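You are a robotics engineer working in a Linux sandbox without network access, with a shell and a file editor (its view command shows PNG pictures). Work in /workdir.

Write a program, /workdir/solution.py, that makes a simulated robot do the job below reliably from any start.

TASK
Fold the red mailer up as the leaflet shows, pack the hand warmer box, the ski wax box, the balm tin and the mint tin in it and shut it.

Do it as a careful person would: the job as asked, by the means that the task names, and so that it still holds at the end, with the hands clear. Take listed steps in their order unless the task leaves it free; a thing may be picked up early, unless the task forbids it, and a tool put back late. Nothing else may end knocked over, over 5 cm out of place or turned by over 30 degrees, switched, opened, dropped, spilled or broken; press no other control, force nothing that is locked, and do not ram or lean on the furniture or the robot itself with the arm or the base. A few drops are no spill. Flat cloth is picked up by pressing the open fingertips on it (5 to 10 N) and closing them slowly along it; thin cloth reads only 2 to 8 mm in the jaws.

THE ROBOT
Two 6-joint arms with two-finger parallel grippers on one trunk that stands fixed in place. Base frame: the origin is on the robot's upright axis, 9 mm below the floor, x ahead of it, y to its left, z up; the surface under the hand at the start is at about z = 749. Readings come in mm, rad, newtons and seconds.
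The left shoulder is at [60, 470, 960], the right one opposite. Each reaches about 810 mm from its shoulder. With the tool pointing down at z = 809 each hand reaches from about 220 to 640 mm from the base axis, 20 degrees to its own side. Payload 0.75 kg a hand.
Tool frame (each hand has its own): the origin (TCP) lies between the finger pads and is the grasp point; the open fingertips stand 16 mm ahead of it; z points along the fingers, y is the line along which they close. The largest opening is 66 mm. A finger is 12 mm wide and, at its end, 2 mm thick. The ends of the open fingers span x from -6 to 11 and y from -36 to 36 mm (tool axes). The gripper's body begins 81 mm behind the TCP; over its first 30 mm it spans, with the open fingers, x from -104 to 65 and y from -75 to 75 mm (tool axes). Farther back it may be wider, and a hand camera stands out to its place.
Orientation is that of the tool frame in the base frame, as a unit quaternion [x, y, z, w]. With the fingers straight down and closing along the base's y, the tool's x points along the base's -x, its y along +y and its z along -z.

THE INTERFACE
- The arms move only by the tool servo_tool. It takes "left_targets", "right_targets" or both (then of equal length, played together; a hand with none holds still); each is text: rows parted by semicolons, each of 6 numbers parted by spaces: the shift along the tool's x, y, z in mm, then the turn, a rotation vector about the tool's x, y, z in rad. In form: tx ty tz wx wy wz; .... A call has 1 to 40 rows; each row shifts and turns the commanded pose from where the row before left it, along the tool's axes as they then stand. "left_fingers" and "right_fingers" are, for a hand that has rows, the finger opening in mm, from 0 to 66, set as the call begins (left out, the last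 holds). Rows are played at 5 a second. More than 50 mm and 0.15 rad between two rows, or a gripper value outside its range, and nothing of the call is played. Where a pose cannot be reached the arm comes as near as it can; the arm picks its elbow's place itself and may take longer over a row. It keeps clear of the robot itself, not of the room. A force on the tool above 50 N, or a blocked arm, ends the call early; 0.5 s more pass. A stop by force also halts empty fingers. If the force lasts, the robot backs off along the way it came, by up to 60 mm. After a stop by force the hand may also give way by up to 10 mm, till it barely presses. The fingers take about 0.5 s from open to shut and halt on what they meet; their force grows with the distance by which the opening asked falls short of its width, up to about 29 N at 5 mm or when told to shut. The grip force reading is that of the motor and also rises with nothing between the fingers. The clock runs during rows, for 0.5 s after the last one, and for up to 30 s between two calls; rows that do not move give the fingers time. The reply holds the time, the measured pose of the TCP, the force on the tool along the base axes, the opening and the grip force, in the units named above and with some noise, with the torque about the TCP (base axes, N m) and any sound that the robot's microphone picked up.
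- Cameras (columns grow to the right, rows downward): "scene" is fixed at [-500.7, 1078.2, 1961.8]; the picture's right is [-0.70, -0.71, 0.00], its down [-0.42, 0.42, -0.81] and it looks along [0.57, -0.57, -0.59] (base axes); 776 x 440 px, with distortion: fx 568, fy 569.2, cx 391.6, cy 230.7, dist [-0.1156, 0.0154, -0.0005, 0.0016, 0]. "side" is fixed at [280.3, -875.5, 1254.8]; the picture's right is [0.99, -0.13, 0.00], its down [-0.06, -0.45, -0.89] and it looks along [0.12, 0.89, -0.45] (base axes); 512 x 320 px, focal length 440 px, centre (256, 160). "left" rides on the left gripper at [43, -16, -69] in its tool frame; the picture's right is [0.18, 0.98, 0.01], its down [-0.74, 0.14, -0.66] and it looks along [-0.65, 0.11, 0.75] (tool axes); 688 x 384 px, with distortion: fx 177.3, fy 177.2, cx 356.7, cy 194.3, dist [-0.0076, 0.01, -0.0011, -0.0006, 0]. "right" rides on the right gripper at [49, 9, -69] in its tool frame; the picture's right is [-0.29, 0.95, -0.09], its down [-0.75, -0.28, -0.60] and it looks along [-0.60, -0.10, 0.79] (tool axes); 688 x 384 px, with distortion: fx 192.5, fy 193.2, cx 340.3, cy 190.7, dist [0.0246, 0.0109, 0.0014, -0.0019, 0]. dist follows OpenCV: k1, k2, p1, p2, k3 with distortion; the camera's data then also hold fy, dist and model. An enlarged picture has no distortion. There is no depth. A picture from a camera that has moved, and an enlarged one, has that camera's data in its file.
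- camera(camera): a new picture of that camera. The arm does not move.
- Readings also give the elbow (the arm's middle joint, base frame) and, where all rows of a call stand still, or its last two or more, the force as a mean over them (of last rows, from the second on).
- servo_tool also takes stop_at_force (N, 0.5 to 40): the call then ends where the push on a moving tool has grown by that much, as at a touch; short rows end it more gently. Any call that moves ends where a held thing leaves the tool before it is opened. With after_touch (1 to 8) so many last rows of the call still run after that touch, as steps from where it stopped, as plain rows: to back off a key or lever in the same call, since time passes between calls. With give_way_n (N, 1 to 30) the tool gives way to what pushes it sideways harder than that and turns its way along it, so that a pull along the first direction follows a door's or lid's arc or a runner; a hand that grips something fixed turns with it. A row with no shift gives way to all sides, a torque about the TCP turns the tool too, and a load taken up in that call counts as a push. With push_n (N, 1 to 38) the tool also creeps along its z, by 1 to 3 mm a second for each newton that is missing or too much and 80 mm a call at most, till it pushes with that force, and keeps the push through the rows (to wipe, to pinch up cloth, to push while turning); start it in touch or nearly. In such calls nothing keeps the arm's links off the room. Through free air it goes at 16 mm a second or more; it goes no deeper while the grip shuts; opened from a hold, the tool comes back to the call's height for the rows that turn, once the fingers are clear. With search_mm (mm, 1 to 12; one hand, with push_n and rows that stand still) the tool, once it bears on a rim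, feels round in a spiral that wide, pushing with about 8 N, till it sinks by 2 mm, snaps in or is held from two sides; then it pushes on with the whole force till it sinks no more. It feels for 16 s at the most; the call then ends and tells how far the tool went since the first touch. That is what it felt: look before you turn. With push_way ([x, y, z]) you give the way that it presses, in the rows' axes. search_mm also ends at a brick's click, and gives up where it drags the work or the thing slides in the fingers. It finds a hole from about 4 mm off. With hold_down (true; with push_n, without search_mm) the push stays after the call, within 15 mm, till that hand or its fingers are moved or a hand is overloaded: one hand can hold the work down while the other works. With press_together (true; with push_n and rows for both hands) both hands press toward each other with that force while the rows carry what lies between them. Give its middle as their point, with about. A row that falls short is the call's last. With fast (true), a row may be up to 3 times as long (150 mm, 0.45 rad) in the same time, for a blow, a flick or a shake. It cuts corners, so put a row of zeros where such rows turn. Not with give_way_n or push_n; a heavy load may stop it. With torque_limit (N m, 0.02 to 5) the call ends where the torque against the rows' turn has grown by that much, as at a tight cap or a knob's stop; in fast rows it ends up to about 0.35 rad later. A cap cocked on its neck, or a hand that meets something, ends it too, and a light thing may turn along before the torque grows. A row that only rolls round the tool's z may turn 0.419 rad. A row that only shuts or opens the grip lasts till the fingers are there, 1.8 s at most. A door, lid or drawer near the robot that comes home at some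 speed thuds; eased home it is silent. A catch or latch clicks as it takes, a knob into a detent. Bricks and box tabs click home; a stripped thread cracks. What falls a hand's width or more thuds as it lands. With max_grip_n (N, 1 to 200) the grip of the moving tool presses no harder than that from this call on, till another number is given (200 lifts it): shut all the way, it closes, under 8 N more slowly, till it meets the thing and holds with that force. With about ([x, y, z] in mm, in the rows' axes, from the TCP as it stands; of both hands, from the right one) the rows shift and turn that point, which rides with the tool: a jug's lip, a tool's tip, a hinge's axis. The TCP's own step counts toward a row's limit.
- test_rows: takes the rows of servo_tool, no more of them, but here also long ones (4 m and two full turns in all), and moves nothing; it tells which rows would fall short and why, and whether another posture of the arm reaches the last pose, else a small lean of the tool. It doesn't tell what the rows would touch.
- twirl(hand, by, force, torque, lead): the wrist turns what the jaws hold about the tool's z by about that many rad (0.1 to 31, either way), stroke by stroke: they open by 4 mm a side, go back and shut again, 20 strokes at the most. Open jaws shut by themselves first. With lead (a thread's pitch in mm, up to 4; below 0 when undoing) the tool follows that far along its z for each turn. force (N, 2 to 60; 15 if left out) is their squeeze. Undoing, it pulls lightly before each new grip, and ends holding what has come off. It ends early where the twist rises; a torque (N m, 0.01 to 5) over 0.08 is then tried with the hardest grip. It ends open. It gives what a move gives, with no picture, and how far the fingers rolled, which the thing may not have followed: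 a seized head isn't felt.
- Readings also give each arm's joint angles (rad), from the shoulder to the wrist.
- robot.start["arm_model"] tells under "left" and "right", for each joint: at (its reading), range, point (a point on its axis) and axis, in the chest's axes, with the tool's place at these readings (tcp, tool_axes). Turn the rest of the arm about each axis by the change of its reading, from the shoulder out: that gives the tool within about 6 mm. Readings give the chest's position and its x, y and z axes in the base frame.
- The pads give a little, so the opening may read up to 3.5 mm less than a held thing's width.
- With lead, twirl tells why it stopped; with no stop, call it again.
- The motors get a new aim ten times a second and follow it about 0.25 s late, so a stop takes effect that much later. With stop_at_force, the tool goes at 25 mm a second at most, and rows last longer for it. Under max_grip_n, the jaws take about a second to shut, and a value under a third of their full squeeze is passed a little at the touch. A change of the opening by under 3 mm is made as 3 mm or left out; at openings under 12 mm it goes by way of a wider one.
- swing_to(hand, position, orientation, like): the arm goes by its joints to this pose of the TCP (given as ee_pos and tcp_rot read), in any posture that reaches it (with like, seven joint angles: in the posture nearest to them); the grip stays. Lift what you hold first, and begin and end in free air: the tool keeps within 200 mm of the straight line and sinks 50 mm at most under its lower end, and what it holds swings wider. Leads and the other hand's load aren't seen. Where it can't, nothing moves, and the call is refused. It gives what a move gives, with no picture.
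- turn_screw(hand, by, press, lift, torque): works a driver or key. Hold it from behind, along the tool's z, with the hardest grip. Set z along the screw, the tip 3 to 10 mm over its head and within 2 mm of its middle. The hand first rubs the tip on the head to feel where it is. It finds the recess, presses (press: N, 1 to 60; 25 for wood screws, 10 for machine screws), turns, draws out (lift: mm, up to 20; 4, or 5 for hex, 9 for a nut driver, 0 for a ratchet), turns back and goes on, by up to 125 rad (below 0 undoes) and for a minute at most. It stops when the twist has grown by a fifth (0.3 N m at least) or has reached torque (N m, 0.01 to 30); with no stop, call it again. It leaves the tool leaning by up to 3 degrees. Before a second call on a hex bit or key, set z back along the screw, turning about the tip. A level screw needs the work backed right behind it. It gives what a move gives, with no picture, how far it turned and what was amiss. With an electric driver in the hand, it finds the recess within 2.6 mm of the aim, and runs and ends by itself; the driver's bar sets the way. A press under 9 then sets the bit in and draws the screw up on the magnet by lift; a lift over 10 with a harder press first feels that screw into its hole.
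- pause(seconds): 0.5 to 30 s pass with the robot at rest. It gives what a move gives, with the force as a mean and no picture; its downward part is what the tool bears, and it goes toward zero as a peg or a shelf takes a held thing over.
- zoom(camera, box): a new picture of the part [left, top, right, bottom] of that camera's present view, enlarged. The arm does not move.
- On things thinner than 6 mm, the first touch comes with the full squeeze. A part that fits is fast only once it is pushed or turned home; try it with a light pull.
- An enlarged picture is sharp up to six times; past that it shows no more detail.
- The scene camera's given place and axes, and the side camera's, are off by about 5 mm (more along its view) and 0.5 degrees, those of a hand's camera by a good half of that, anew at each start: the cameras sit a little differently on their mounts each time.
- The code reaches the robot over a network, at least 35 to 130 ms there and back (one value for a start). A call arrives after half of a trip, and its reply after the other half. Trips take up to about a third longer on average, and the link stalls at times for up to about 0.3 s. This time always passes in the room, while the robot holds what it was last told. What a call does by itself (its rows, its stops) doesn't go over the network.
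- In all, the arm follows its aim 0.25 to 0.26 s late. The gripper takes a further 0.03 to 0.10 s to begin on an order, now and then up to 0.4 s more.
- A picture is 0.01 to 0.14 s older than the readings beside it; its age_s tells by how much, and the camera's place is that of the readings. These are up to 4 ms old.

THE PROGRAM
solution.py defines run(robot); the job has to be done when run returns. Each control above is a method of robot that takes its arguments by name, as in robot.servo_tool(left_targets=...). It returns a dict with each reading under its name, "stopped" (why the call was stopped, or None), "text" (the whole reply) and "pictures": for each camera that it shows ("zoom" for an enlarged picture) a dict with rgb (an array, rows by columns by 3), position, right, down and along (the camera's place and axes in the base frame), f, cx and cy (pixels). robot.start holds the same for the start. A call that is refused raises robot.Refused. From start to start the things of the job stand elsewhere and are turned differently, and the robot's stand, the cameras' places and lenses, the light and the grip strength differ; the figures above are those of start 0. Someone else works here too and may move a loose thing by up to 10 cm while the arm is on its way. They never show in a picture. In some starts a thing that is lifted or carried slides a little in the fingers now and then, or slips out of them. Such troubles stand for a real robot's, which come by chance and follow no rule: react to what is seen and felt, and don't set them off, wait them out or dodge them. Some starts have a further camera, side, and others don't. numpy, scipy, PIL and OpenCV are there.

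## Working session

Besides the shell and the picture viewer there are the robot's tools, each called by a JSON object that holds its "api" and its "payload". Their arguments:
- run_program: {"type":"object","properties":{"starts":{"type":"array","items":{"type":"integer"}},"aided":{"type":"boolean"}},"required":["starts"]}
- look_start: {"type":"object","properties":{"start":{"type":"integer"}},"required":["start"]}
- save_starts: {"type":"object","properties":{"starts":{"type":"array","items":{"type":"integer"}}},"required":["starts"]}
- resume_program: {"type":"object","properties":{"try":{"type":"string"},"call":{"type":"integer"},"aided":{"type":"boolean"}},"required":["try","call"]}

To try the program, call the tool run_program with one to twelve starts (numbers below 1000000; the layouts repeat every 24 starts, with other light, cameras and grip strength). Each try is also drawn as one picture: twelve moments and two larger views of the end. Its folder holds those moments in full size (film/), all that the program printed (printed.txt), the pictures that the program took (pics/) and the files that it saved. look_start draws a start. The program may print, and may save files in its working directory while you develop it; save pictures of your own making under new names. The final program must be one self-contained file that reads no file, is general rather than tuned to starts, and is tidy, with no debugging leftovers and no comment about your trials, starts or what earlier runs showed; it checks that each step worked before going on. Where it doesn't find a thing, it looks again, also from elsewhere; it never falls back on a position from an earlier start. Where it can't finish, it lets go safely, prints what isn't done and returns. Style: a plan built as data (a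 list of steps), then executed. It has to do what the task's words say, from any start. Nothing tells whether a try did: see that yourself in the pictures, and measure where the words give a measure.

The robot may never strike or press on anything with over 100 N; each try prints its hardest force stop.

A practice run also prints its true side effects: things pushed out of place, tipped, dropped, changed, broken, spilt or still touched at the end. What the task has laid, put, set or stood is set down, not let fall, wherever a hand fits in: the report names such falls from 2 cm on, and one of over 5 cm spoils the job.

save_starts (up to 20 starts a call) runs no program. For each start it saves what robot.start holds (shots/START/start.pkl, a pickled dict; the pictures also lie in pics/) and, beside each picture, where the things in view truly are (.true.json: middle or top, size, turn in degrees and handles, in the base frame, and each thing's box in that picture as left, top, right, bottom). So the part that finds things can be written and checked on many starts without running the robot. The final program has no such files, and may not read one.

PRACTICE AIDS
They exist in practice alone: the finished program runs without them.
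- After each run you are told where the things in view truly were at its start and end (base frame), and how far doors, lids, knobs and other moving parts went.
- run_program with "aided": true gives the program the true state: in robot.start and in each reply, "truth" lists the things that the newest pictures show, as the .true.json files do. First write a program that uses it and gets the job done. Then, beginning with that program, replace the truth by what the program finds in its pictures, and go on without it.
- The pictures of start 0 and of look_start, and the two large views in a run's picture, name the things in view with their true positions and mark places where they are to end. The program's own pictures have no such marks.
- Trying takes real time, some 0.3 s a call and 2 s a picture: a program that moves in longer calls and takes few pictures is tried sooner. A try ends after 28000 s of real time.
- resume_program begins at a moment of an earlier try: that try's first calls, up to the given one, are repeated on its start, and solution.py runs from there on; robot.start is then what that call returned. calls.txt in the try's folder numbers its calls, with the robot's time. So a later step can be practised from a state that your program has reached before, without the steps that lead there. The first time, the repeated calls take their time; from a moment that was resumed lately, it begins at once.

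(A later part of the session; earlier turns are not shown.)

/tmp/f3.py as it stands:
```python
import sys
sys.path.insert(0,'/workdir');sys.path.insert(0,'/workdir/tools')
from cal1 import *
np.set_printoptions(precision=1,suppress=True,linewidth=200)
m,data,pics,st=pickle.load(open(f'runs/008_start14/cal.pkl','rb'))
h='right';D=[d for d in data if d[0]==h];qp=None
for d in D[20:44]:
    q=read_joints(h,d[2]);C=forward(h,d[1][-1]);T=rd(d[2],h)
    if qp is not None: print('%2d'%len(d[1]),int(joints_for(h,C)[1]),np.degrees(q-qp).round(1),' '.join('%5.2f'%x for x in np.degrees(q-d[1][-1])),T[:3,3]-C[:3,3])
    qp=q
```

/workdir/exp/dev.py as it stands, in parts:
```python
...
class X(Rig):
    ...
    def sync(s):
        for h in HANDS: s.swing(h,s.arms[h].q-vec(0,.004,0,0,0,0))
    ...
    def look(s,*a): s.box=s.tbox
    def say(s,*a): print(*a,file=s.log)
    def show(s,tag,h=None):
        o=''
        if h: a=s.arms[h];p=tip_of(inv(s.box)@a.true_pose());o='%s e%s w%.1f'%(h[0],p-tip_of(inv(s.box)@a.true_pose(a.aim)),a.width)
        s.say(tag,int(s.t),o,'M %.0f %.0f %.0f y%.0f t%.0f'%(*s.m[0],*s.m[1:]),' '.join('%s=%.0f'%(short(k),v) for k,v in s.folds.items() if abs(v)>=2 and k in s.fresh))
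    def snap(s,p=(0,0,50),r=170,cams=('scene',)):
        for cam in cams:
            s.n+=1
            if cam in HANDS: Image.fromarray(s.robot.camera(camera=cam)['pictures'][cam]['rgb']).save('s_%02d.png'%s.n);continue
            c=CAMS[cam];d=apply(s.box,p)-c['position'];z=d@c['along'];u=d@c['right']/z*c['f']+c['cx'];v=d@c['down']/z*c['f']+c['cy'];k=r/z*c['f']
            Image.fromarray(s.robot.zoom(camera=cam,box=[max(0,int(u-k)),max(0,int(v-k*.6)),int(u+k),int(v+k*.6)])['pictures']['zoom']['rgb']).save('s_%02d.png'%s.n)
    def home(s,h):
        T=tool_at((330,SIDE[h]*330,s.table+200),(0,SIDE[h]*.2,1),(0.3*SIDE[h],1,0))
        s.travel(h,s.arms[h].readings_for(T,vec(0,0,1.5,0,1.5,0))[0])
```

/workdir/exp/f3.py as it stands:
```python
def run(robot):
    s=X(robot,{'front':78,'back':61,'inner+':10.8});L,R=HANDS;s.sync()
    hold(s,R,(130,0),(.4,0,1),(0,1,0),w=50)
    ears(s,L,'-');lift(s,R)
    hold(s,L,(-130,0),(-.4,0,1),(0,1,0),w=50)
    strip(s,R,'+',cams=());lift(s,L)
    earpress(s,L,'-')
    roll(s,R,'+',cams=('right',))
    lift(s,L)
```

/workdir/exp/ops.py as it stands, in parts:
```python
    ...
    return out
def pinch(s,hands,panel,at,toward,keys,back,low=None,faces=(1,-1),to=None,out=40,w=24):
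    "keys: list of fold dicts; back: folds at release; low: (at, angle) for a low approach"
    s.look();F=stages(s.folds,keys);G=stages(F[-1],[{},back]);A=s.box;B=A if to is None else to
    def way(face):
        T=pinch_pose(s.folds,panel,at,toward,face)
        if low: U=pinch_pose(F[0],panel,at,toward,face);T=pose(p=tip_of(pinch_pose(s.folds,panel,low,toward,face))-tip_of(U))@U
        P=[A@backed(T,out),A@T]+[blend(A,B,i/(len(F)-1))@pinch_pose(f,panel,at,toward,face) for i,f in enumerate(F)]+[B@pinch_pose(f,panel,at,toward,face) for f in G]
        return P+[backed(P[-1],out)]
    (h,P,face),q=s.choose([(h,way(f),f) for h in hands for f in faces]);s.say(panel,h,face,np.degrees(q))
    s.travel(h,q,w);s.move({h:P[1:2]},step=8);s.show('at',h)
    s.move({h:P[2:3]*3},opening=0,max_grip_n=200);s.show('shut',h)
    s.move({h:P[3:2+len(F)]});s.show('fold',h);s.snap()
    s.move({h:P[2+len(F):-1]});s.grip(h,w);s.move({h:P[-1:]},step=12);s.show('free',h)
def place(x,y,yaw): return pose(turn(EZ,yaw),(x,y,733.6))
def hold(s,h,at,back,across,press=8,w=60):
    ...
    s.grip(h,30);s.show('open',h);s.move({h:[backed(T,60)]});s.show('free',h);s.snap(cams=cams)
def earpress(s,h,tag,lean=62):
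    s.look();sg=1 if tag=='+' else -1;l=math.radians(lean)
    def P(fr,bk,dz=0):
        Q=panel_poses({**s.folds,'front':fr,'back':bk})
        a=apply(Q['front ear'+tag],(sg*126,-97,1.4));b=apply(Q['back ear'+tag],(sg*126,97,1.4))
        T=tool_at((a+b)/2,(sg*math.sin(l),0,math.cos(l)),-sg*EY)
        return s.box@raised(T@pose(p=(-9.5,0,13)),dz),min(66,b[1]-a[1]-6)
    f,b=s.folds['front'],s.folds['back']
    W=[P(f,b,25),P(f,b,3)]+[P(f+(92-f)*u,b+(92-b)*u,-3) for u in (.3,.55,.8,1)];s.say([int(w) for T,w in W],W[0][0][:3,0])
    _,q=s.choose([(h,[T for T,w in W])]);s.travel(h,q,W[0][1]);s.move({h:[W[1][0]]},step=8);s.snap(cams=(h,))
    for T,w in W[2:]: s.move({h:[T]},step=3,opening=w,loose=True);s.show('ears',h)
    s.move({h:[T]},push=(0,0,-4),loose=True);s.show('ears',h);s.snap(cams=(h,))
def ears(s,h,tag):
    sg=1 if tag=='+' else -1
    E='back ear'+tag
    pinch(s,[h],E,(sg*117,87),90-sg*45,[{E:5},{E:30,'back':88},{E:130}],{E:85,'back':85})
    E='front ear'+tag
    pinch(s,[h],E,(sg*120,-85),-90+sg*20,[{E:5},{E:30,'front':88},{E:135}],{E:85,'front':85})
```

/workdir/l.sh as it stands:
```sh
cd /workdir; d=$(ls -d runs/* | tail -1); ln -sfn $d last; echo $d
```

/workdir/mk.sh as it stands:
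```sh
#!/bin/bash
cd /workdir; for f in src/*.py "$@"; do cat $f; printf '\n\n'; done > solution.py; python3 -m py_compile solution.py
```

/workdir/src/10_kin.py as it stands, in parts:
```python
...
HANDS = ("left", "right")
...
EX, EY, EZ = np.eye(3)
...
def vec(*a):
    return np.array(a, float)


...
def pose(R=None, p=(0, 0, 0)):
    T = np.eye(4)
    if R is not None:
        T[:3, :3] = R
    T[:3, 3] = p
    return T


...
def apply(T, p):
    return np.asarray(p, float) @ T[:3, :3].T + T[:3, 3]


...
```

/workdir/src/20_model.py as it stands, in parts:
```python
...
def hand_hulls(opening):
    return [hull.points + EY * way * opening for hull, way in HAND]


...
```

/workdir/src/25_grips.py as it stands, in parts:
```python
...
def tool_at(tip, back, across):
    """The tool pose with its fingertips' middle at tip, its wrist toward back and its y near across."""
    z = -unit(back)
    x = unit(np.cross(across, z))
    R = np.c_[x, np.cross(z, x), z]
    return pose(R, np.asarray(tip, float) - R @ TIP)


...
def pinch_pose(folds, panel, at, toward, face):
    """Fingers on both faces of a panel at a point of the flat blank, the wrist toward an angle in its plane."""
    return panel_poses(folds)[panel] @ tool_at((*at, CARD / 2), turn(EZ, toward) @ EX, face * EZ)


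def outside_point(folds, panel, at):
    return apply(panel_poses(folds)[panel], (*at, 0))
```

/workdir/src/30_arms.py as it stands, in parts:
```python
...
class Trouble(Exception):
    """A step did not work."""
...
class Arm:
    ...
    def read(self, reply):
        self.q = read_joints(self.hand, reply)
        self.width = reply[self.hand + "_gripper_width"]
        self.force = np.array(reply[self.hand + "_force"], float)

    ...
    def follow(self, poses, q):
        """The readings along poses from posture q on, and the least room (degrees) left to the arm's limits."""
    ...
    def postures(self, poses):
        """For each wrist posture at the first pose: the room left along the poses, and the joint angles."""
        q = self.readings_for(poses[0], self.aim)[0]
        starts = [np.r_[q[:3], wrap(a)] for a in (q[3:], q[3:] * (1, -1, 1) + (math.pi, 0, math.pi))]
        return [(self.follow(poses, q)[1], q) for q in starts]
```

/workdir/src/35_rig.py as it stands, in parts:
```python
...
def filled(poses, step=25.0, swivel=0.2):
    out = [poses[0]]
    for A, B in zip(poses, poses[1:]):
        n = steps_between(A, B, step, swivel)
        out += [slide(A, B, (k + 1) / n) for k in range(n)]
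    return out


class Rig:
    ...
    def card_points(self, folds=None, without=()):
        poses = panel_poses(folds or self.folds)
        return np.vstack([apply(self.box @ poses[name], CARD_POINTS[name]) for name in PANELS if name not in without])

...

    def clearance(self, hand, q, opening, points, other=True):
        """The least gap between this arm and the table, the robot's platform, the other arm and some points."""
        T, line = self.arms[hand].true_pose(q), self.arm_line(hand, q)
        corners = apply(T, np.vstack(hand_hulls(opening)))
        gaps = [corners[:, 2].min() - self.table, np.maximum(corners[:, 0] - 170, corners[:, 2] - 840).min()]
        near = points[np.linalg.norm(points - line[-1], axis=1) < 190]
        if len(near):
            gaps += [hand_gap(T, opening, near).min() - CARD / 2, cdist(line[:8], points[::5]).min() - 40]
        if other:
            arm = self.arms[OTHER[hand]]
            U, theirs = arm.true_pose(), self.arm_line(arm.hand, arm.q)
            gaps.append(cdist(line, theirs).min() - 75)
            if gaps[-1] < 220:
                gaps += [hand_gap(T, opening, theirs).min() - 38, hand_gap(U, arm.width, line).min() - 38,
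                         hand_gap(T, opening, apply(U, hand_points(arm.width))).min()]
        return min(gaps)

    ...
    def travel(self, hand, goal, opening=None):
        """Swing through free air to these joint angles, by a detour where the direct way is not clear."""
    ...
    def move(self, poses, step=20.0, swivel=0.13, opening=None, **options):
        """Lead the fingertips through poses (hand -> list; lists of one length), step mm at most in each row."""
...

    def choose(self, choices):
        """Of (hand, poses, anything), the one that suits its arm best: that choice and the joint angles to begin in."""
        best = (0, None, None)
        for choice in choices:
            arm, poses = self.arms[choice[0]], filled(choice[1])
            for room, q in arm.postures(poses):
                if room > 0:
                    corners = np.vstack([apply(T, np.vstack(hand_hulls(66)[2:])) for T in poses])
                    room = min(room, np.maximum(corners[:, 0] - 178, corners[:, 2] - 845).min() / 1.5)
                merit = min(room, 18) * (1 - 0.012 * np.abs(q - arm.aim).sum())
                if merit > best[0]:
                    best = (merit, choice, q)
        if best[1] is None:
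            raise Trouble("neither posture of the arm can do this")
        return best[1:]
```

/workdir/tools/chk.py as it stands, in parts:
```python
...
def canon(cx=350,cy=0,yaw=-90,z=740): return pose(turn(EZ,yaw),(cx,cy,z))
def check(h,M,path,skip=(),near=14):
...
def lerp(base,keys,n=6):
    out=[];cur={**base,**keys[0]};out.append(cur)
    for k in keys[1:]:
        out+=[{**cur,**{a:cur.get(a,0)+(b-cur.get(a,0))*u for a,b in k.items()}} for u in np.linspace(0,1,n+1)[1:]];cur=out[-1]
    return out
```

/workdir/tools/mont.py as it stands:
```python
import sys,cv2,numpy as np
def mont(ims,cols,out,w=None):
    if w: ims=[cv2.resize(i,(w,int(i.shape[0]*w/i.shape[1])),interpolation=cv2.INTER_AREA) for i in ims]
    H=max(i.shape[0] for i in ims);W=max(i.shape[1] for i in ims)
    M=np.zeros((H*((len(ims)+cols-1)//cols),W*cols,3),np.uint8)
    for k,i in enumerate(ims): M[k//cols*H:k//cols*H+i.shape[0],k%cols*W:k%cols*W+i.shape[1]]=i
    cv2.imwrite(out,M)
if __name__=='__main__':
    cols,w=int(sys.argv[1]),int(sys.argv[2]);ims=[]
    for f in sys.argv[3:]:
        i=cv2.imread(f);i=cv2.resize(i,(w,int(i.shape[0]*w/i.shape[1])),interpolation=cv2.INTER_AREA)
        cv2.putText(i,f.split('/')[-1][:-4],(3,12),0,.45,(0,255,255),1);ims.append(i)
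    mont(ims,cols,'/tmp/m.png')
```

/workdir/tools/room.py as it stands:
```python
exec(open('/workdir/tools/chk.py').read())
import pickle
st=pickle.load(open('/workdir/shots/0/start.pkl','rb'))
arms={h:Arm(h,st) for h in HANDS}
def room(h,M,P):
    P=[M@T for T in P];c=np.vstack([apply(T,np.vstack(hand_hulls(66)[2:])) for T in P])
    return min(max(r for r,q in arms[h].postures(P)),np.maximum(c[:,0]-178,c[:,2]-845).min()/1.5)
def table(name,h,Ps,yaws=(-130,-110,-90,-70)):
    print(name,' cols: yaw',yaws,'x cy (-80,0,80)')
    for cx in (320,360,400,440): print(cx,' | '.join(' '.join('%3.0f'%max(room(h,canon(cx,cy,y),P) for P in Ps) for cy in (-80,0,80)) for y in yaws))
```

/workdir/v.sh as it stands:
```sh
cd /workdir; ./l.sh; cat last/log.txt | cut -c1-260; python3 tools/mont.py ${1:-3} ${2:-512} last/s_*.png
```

```bash
cd /workdir && cat > /tmp/a.py <<'E'
exec(open('/workdir/tools/room.py').read())
np.set_printoptions(precision=0)
E='front ear-';F=lerp({'front':85,'back':68,'back ear-':68},[{E:5},{E:135}],8)
P=[canon(357,-14,-88)@pinch_pose(f,E,(-120,-85),-110,-1) for f in F]
a=arms['left'];Q=a.follow(P,a.postures(P)[0][1])[0]
for q,f in zip(Q,F): print(np.degrees(q),f[E],check('left',canon(357,-14,-88),[(pinch_pose(f,E,(-120,-85),-110,-1),2,f)],[E])[:40])
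E
python3 /tmp/a.py; ls last/film; python3 tools/mont.py 2 760 $(ls last/film/* | tail -2)
```

```text
[ -52.   25.  116.  -24.   23. -117.] 5 tab 67 card 22.4 front@0 reach 236 plat 
[-49.  27. 110. -26.  32. -98.] 21.25 tab 69 card 22.4 front@0 reach 213 plat 
[-48.  30. 103. -24.  41. -84.] 37.5 tab 70 card 22.4 front@0 reach 185 plat 
[-47.  34.  95. -21.  51. -72.] 53.75 tab 72 card 21.7 back ear-@0 reach 155 p
[-48.  39.  86. -17.  60. -60.] 70.0 tab 73 card -3.4 wing-@0 reach 126 plat 
[-50.  43.  78. -13.  68. -49.] 86.25 tab 74 card -13.9 wing-@0 reach 99 plat 
[-52.  47.  70.  -9.  75. -38.] 102.5 tab 74 card -12.7 lid@0 reach 77 plat 10
[-55.  51.  63.  -5.  81. -27.] 118.75 tab 73 card -2.4 lid@0 reach 60 plat 100
[-57.  53.  58.  -1.  86. -15.] 135.0 tab 71 card 6.9 front@0 reach 49 plat 93
00_517s.png
01_517s.png
02_517s.png
03_547s.png
04_547s.png
05_547s.png
06_547s.png
07_547s.png
08_547s.png
09_566s.png
10_566s.png
11_566s.png
```

View /tmp/m.png

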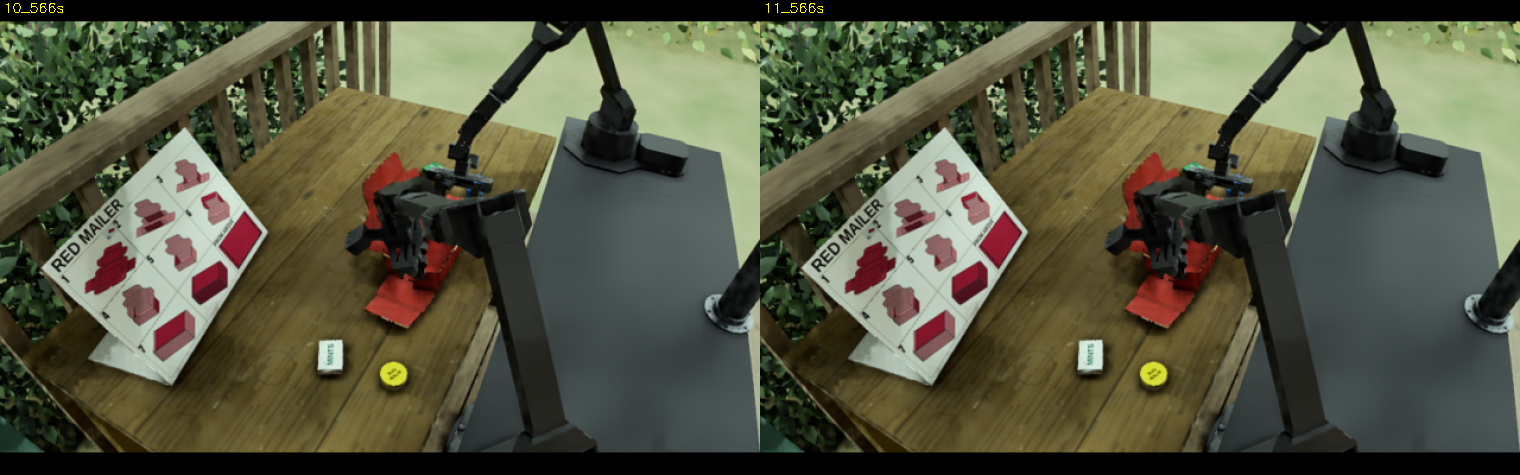

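```bash
cd /workdir && python3 - <<'E'
s=open('src/35_rig.py').read()
i=s.index('    def choose(')
s=s[:i]+'''    def choose(self, choices, opening=24, scenes=None):
        """Of (hand, poses, anything), the one that suits its arm best: that choice and the joint angles to begin in.
        scenes holds, for each pose, the points of the mailer that the hand has to keep off."""
        best = (0, None, None)
        for choice in choices:
            hand, arm = choice[0], self.arms[choice[0]]
            for room, q in arm.postures(filled(choice[1])):
                merit = min(room / 18, 1) * (1 - 0.012 * np.abs(q - arm.aim).sum())
                for k, at in enumerate(arm.follow(choice[1], q)[0]):
                    if merit > best[0]:
                        points = self.things if scenes is None else np.vstack([scenes[k], self.things])
                        merit = min(merit, (self.clearance(hand, at, opening, points, tips=False) + 6) / 16)
                if merit > best[0]:
                    best = (merit, choice, q)
        if best[1] is None:
            raise Trouble("no posture of the arm has room for this")
        self.merit = best[0]
        return best[1:]
'''
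s=s.replace("def clearance(self, hand, q, opening, points, other=True):","def clearance(self, hand, q, opening, points, other=True, tips=True):")
s=s.replace("corners = apply(T, np.vstack(hand_hulls(opening)))\n","corners = apply(T, np.vstack(hand_hulls(opening)[0 if tips else 2:]))\n")
open('src/35_rig.py','w').write(s)
s=open('exp/ops.py').read()
s=s.replace("for h in hands for f in faces]);s.say(panel,h,face,np.degrees(q))","for h in hands for f in faces],6,None if to is not None else [s.card_points(f,[panel]) for f in [s.folds]*2+F+G+G[-1:]]);s.say(panel,h,face,np.degrees(q),round(s.merit,2))")
s=s.replace("(sg*120,-85),-90+sg*20,[{E:5},{E:30,'front':88},{E:135}],{E:85,'front':85}","(sg*122,-85),-90+sg*3,[{E:5},{E:30,'front':72},{E:130}],{E:85,'front':80}")
open('exp/ops.py','w').write(s)
s=open('exp/dev.py').read()
s=s.replace("    def snap(s,p=(0,0,50),r=170,cams=('scene',)):","    def snap(s,p=(0,0,50),r=170,cams=()):")
s+='''def run(robot):
    s=X(robot)
    try: main(s)
    except Exception as e: s.say(traceback.format_exc()[-700:],[np.degrees(a.q) for a in s.arms.values()]);print('EXC',e)
'''
open('exp/dev.py','w').write(s)
s=open('exp/f3.py').read().replace("def run(robot):\n    s=X(robot,","def main(s):\n    s.folds.update(")
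open('exp/f3.py','w').write(s)
E
./mk.sh exp/dev.py exp/ops.py exp/f3.py;python3 tools/fake.py 355 -16 -87 2>&1 | tail -8; grep -a "ear" /tmp/fk/log.txt | head -3
```

```text
ok
back ear- left -1 [-22.   45.1  87.9 119.1 -66.3 -91.6] 0.46
front ear- left 1 [-62.9  23.1 107.5  13.4  41.9  14.1] 0.49
ears 71 l e[ 1.1 -1.3  1.9] w66.0 M 355 -16 735 y-87 t0 
```

{"api": "resume_program", "payload": {"try": "027_start14", "call": 197, "aided": true}}

```text
start 14: the program ran to its end; ended at 648 s after 80 calls; force stops 0; side effects: post box right side is still touched; post box right inner is still touched; picture: runs/034_start14/film.png
truly, at the start (base frame, mm): red mailer middle [357.0, 6.0, 735.0], turned -93.0 degrees; hand warmer box middle [453.0, -316.0, 741.0], turned -24.0 degrees; red mailer inside top [361.0, 6.0, 736.0], turned -93.0 degrees; ski wax box middle [340.0, -300.0, 742.0], turned 87.0 degrees; balm tin middle [326.0, 293.0, 742.0], turned -116.0 degrees; mint tin middle [445.0, 304.0, 742.0], turned -64.0 degrees; red mailer left wall top middle [364.0, 161.0, 735.0], turned to -0.0 degrees (shut 90.0, open 0.0); red mailer left outer wall middle [363.0, 128.0, 735.0], turned to -0.0 degrees (shut 90.0, open 0.0); red mailer left inner wall middle [366.0, 192.0, 735.0], turned to -0.0 degrees (shut 90.0, open 0.0); red mailer left back ear middle [441.0, 115.0, 735.0], turned to 0.0 degrees (shut 90.0, open 0.0); red mailer left front ear middle [283.0, 122.0, 735.0], turned to -0.0 degrees (shut 90.0, open 0.0); red mailer left lid wing middle [521.0, 102.0, 735.0], turned to 0.0 degrees (shut 90.0, open 0.0); red mailer back wall middle [438.0, 2.0, 735.0], turned to -0.0 degrees (shut 90.0, open 0.0); red mailer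 front wall middle [277.0, 10.0, 735.0], turned to 0.0 degrees (shut 90.0, open 0.0); red mailer lid middle [516.0, -1.0, 735.0], turned to -0.0 degrees (shut 90.0, open 0.0); red mailer right front ear middle [273.0, -103.0, 735.0], turned to -0.0 degrees (shut 90.0, open 0.0)
truly, at the end (base frame, mm): red mailer middle [339.0, -45.0, 765.0], turned -88.0 degrees; hand warmer box middle [453.0, -316.0, 741.0], turned -24.0 degrees; red mailer inside top [343.0, -45.0, 767.0], turned -88.0 degrees; ski wax box middle [312.0, -287.0, 742.0], turned 84.0 degrees; balm tin middle [326.0, 293.0, 742.0], turned -116.0 degrees; mint tin middle [445.0, 304.0, 742.0], turned -64.0 degrees; red mailer right wall top middle [345.0, -124.0, 842.0], turned to 56.6 degrees (shut 90.0, open 0.0); red mailer right inner wall middle [344.0, -109.0, 818.0], turned to 88.4 degrees (shut 90.0, open 0.0); red mailer right outer wall middle [344.0, -132.0, 812.0], turned to 88.1 degrees (shut 90.0, open 0.0); red mailer right front ear middle [307.0, -128.0, 817.0], turned to 88.8 degrees (shut 90.0, open 0.0); red mailer right back ear middle [385.0, -126.0, 814.0], turned to 88.6 degrees (shut 90.0, open 0.0); red mailer left back ear middle [383.0, 64.0, 774.0], turned to 52.2 degrees (shut 90.0, open 0.0); red mailer left front ear middle [299.0, 59.0, 779.0], turned to 61.7 degrees (shut 90.0, open 0.0); red mailer left lid wing middle [434.0, 78.0, 838.0], turned to 0.4 degrees (shut 90.0, open 0.0); red mailer left outer wall middle [336.0, 75.0, 743.0], turned to 2.5 degrees (shut 90.0, open 0.0); red mailer front wall middle [282.0, -41.0, 796.0], turned to 75.5 degrees (shut 90.0, open 0.0)
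truly, parts that move: red mailer left wall top turns from 90 (shut) to 0 (open) degrees: -0 at the start, -0 to 0.2 on the way, 0.2 at the end; red mailer left outer wall turns from 90 (shut) to 0 (open) degrees: -0 at the start, -0 to 6.2 on the way, 2.5 at the end; red mailer left inner wall turns from 90 (shut) to 0 (open) degrees: -0 at the start, -0 to 16.2 on the way, 16.1 at the end; red mailer left back ear turns from 90 (shut) to 0 (open) degrees: 0 at the start, -0.5 to 129.4 on the way, 52.2 at the end; red mailer left front ear turns from 90 (shut) to 0 (open) degrees: -0 at the start, -1.4 to 129.2 on the way, 61.7 at the end; red mailer left lid wing turns from 90 (shut) to 0 (open) degrees: 0 at the start, 0 to 0.4 on the way, 0.4 at the end; red mailer back wall turns from 90 (shut) to 0 (open) degrees: -0 at the start, -0 to 87.1 on the way, 68.1 at the end; red mailer front wall turns from 90 (shut) to 0 (open) degrees: 0 at the start, 0 to 80 on the way, 75.5 at the end
```

```bash
cd /workdir && ./v.sh 3 560 | tail -27 ;  tail -1 last/calls.txt | cut -c1-80
```

```text
outer 597 r e[ 1.4 -0.8 -0.2] w2.3 M 353 -17 737 y-88 t1 o+=82 i+=7 fe+=87 be+=85 i-=16 fe-=67 be-=67
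top 599 r e[-0.9  0.7  3.6] w2.1 M 354 -18 735 y-88 t0 F=73 B=63 o+=10 t+=95 i+=8 fe+=70 be+=68 i-=16 fe-=67 be-=67
free 604 r e[ 0.3 -0.5 -2.5] w24.2 M 354 -18 735 y-88 t0 F=73 B=63 o+=35 t+=48 i+=10 fe+=70 be+=68 i-=16 fe-=67 be-=67
lift 606 l e[-0.8  0.9  1.1] w49.9 M 352 -16 735 y-88 t0 F=75 B=61 o+=35 t+=48 i+=10 fe+=70 i-=16 fe-=67 be-=67
[66, 66, 56, 45, 35, 27] [-0.   0.5 -0.9]
ears 613 l e[3.5 3.3 5.7] w56.8 M 355 -20 735 y-88 t0 F=73 B=65 o+=35 t+=48 i+=10 fe+=70 i-=16 fe-=67 be-=67
ears 614 l e[2.5 3.4 5. ] w45.5 M 359 -22 735 y-87 t0 F=71 B=71 o+=35 t+=48 i+=10 fe+=70 i-=16 fe-=66 be-=62
ears 616 l e[1.5 4.2 6.2] w35.2 M 359 -24 735 y-86 t0 F=75 B=71 o+=35 t+=48 i+=10 fe+=70 i-=16 fe-=63 be-=60
ears 617 l e[-0.5  0.7 -0.3] w27.1 M 358 -25 735 y-85 t0 F=73 B=69 o+=34 t+=48 i+=10 fe+=70 i-=16 fe-=62 be-=60
ears 618 l e[-2.3 -1.6 -4.8] w27.1 M 356 -26 735 y-84 t0 F=76 B=67 o+=34 t+=48 i+=10 fe+=70 i-=16 fe-=62 be-=60
[55, 55, 55, 55, 55, 53, 53, 45, 38, 31, 25, 20, 15, 9]
[ 14.   34.6 121.1  81.4  56.7 -59.7]
up 627 r e[ 2.4 -0.2 -1.3] w53.4 M 355 -25 735 y-84 t0 F=75 B=66 o+=75 t+=68 i+=16 fe+=84 be+=82 i-=16 fe-=63 be-=60
r0 628 r e[1.4 2.9 0.5] w53.4 M 357 -25 735 y-84 t0 F=75 B=69 o+=82 t+=78 i+=18 fe+=87 be+=86 i-=16 fe-=62 be-=61
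r1 629 r e[-0.2  3.8  5.6] w45.3 M 357 -25 735 y-83 t0 F=73 B=66 o+=87 t+=69 i+=36 fe+=97 be+=96 i-=16 fe-=63 be-=61
TEXT ['stopped in row 3 (right hand): the held thing left the tool; the commanded pose is now the measured one']
r2 633 r e[0.4 2.8 2.1] w37.3 M 357 -25 735 y-83 t0 F=74 B=66 o+=87 t+=66 i+=61 fe+=88 be+=88 i-=16 fe-=62 be-=60
r3 634 r e[-0.1  2.7  3.9] w30.8 M 357 -25 735 y-84 t0 F=75 B=69 o+=88 t+=63 i+=76 fe+=89 be+=89 i-=16 fe-=62 be-=60
TEXT ['stopped in row 3 (right hand): the held thing left the tool; the commanded pose is now the measured one']
r4 638 r e[-0.7  3.2  4.8] w24.8 M 357 -25 735 y-83 t0 F=74 B=66 o+=88 t+=58 i+=91 fe+=89 be+=89 i-=16 fe-=62 be-=61
r5 639 r e[-2.   3.4  5.2] w21.4 M 357 -25 735 y-83 t0 F=74 B=66 o+=89 t+=56 i+=99 fe+=89 be+=89 i-=16 fe-=62 be-=61
r6 640 r e[-3.4  2.8  5.3] w18.4 M 357 -25 735 y-83 t0 F=74 B=66 o+=89 t+=54 i+=106 fe+=89 be+=89 i-=16 fe-=62 be-=61
click 642 r e[-4.2  2.3  6.1] w16.3 M 357 -26 735 y-83 t0 F=74 B=66 o+=89 t+=53 i+=111 fe+=89 be+=89 i-=16 fe-=62 be-=61
[1.2 0.4 0.2]
open 644 r e[-4.6  2.   6.1] w30.4 M 357 -32 735 y-83 t0 F=76 B=66 o+=88 t+=57 i+=89 fe+=89 be+=89 i-=16 fe-=62 be-=61
free 646 r e[-1.2  0.9 -0.3] w28.3 M 339 -45 765 y-88 t12 o+=88 t+=56 i+=89 fe+=89 be+=89 o-=2 i-=16 fe-=62 be-=46
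lift 648 l e[1.5 2.  6.6] w27.1 M 339 -45 765 y-88 t12 F=76 o+=88 t+=57 i+=88 fe+=89 be+=89 o-=2 fe-=62 be-=52
277 648.0 s servo_tool
```

```bash
cd /workdir && python3 tools/mont.py 2 688 last/s_01.png last/s_02.png
```

```text
(no output)
```

View /tmp/m.png

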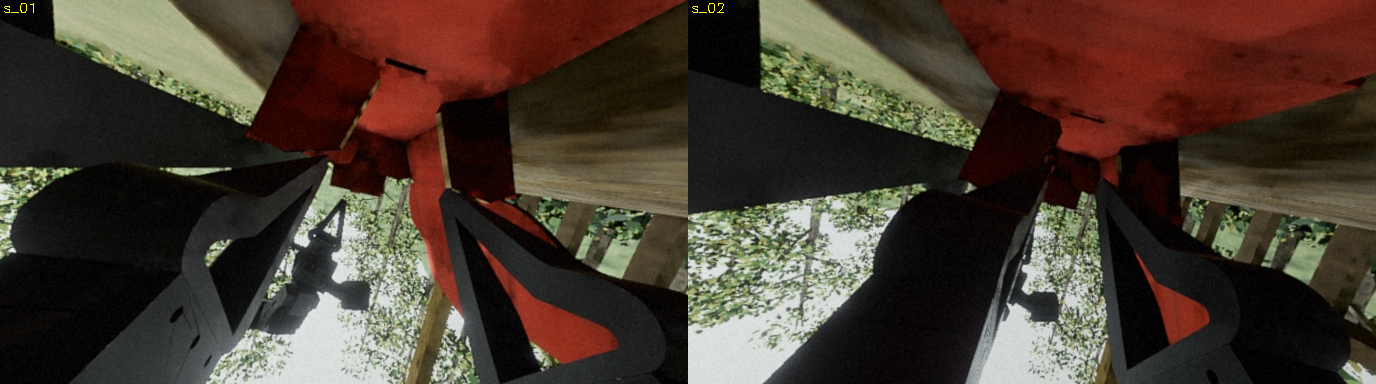

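```bash
cd /workdir
python3 - <<'E'
s=open('exp/ops.py').read()
i=s.index('def earpress');j=s.index('def ears(')
s=s[:i]+s[j:]
s=s.replace("to=None,out=40,w=24):","to=None,out=40,w=24,then=None):")
s=s.replace("s.show('fold',h);s.snap()\n","s.show('fold',h);s.snap()\n    if then: then()\n")
s+='''def presser(s,h,wall,x,r=46):
    sy=1 if wall=='back' else -1;st={}
    def P(b,face,dz=0): return s.box@tool_at(outside_point({wall:b},wall,(x,sy*(51.5+r)))+(0,0,dz+5.6*math.sin(math.radians(165-b))),(0,sy*.27,1),face*EX)
    def on():
        s.look();b=s.folds[wall]
        (_,_,st['f']),q=s.choose([(h,[P(b,f,25),P(152,f)],f) for f in (sy,)]);s.say(P(b,sy)[:3,0])
        s.travel(h,q,30);s.move({h:[P(b+1,sy)]},step=6);s.show('on',h)
    def down():
        for b,F in ((138,0),(143,0),(148,0),(151,0),(151,4),(151,8)):
            s.move({h:[P(b,sy)]},step=3,push=(0,0,-F));s.show('p%d %d'%(b,F),h)
        s.move({h:[P(b,sy) for b in (140,130,120,110,100)]},step=8);s.show('up',h)
        s.move({h:[pose(p=s.box[:3,:3]@vec(0,sy*70,25))@P(100,sy)]},step=10);s.show('off',h)
    return on,down
'''
open('exp/ops.py','w').write(s)
E
cat > exp/f4.py <<'E'
def main(s):
    L,R=HANDS;s.sync()
    E='back ear+';on,down=presser(s,L,'back',-45)
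    pinch(s,[R],E,(117,87),45,[{E:10,'back':58},{E:0,'back':80},{'back':130}],{'back':130},low=(117,87),to=place(355,10,-90),then=on,w=14)
    s.home(R);down();s.home(L)
    on,down=presser(s,L,'front',-45)
    pinch(s,[R],'front',(62,-88),-90,[{'front':82},{'front':130}],{'front':128},then=on,w=14)
    s.home(R);down();s.home(L);s.show('end')
E
./mk.sh exp/dev.py exp/ops.py exp/f4.py
```

```text
(no output)
```

{"api": "resume_program", "payload": {"try": "026_start14", "call": 152, "aided": true}}

```text
start 14: the program ran to its end; ended at 465 s after 23 calls; force stops 0; side effects: post box left front ear is still touched; post box flap is still touched; post box hangs over the edge; picture: runs/035_start14/film.png
truly, at the start (base frame, mm): red mailer middle [357.0, 6.0, 735.0], turned -93.0 degrees; hand warmer box middle [453.0, -316.0, 741.0], turned -24.0 degrees; red mailer inside top [361.0, 6.0, 736.0], turned -93.0 degrees; ski wax box middle [340.0, -300.0, 742.0], turned 87.0 degrees; balm tin middle [326.0, 293.0, 742.0], turned -116.0 degrees; mint tin middle [445.0, 304.0, 742.0], turned -64.0 degrees; red mailer left wall top middle [364.0, 161.0, 735.0], turned to -0.0 degrees (shut 90.0, open 0.0); red mailer left outer wall middle [363.0, 128.0, 735.0], turned to -0.0 degrees (shut 90.0, open 0.0); red mailer left inner wall middle [366.0, 192.0, 735.0], turned to -0.0 degrees (shut 90.0, open 0.0); red mailer left back ear middle [441.0, 115.0, 735.0], turned to 0.0 degrees (shut 90.0, open 0.0); red mailer left front ear middle [283.0, 122.0, 735.0], turned to -0.0 degrees (shut 90.0, open 0.0); red mailer left lid wing middle [521.0, 102.0, 735.0], turned to 0.0 degrees (shut 90.0, open 0.0); red mailer back wall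 middle [438.0, 2.0, 735.0], turned to -0.0 degrees (shut 90.0, open 0.0); red mailer front wall middle [277.0, 10.0, 735.0], turned to 0.0 degrees (shut 90.0, open 0.0); red mailer lid middle [516.0, -1.0, 735.0], turned to -0.0 degrees (shut 90.0, open 0.0); red mailer right front ear middle [273.0, -103.0, 735.0], turned to -0.0 degrees (shut 90.0, open 0.0)
truly, at the end (base frame, mm): red mailer middle [256.0, -24.0, 735.0], turned -80.0 degrees; hand warmer box middle [453.0, -316.0, 741.0], turned -24.0 degrees; red mailer inside top [260.0, -23.0, 736.0], turned -80.0 degrees; ski wax box middle [340.0, -300.0, 742.0], turned 87.0 degrees; balm tin middle [326.0, 293.0, 742.0], turned -116.0 degrees; mint tin middle [445.0, 304.0, 742.0], turned -64.0 degrees; red mailer left lid wing middle [304.0, 89.0, 842.0], turned to 0.4 degrees (shut 90.0, open 0.0); red mailer lid middle [321.0, -13.0, 842.0], turned to 2.0 degrees (shut 90.0, open 0.0); red mailer back wall middle [311.0, -15.0, 764.0], turned to 81.7 degrees (shut 90.0, open 0.0); red mailer left back ear middle [292.0, 96.0, 762.0], turned to 0.5 degrees (shut 90.0, open 0.0); red mailer tuck flap middle [329.0, -12.0, 917.0], turned to 0.1 degrees (shut 90.0, open 0.0); red mailer left outer wall middle [236.0, 97.0, 735.0], turned to 0.0 degrees (shut 90.0, open 0.0); red mailer right lid wing middle [338.0, -115.0, 842.0], turned to 0.2 degrees (shut 90.0, open 0.0); red mailer left wall top middle [231.0, 129.0, 735.0], turned to 0.0 degrees (shut 90.0, open 0.0); red mailer right back ear middle [326.0, -126.0, 763.0], turned to 9.6 degrees (shut 90.0, open 0.0); red mailer left inner wall middle [226.0, 160.0, 735.0], turned to 0.0 degrees (shut 90.0, open 0.0)
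truly, parts that move: red mailer left wall top turns from 90 (shut) to 0 (open) degrees: -0 at the start, -0 to -0 on the way, 0 at the end; red mailer left outer wall turns from 90 (shut) to 0 (open) degrees: -0 at the start, -0 to -0 on the way, 0 at the end; red mailer left inner wall turns from 90 (shut) to 0 (open) degrees: -0 at the start, -0 to -0 on the way, 0 at the end; red mailer left back ear turns from 90 (shut) to 0 (open) degrees: 0 at the start, 0 to 0.6 on the way, 0.5 at the end; red mailer left front ear turns from 90 (shut) to 0 (open) degrees: -0 at the start, -0 to 1.9 on the way, 1.9 at the end; red mailer left lid wing turns from 90 (shut) to 0 (open) degrees: 0 at the start, 0 to 0.4 on the way, 0.4 at the end; red mailer back wall turns from 90 (shut) to 0 (open) degrees: -0 at the start, -0 to 129.6 on the way, 81.7 at the end; red mailer front wall turns from 90 (shut) to 0 (open) degrees: 0 at the start, 0 to 77.7 on the way, 77.3 at the end
EXC the left arm cannot follow the move
```

```bash
cd /workdir && ./v.sh 3 560 2>/dev/null| tail -32 ;  tail -1 last/calls.txt | cut -c1-80
```

```text
runs/035_start14
TEXT ['4.45 times; it has an f, cx and cy of its own']
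back ear+ right 1 [  19.7   30.3  117.9 -102.7  -47.5   88.8] 0.9
at 437 r e[-0.2 -0.3 -0.7] w13.8 M 354 -24 735 y-109 t0 F=78 B=42 i+=11 be+=11
shut 438 r e[0.  1.3 0.5] w1.8 M 354 -24 736 y-108 t1 F=78 B=56 i+=11 be+=10
fold 442 r e[-1.6  0.2 -0.6] w1.8 M 355 12 735 y-90 t0 F=77 B=129 i+=11
[ 1.   0.  -0.3]
on 447 l e[0.8 0.2 1.6] w29.4 M 355 11 735 y-90 t0 F=77 B=130 i+=11
free 451 r e[-0.3  0.3 -0.6] w13.8 M 283 -5 735 y-67 t0 F=76 B=94 lid=2 i+=11 be+=10
p138 0 456 l e[-1.1  0.7 -0.2] w29.7 M 275 -11 735 y-71 t0 F=77 B=93 lid=2 be+=10
p143 0 457 l e[-0.4  0.2 -0.7] w29.7 M 270 -15 735 y-74 t0 F=77 B=93 lid=2 be+=10
p148 0 458 l e[ 0.2 -0.  -0.3] w29.7 M 265 -18 735 y-77 t0 F=77 B=92 lid=2 be+=10
p151 0 459 l e[ 0.1 -0.1  0.4] w29.7 M 263 -20 735 y-78 t0 B=92 lid=2 be+=10
p151 4 460 l e[-1.6 -2.  -2.4] w29.7 M 260 -21 735 y-79 t0 F=76 B=92 lid=2 be+=10
p151 8 461 l e[-1.6 -2.  -2.4] w29.7 M 259 -21 735 y-79 t0 F=78 B=92 lid=2 be+=10
up 464 l e[-0.1  0.5 -1.3] w29.7 M 256 -24 735 y-80 t0 B=82 lid=2 be+=10
Traceback (most recent call last):
  File "solution.py", line 574, in run
    try: main(s)
         ~~~~^^^
  File "solution.py", line 673, in main
    s.home(R);down();s.home(L)
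              ~~~~^^
  File "solution.py", line 665, in down
    s.move({h:[pose(p=s.box[:3,:3]@vec(0,sy*70,25))@P(100,sy)]},step=10);s.show('off',h)
    ~~~~~~^^^^^^^^^^^^^^^^^^^^^^^^^^^^^^^^^^^^^^^^^^^^^^^^^^^^^^^^^^^^^^
  File "solution.py", line 497, in move
    raise Trouble("the %s arm cannot follow the move" % hand)
<run_path>.Trouble: the left arm cannot follow the move
 [array([-45.6,  57.1,  48.4, -11.8,  86.6, 136.1]), array([ 19.5,  -7.8, 121.3,  12.2,  63.7,  -2.3])]
175 464.5 s servo_tool
```

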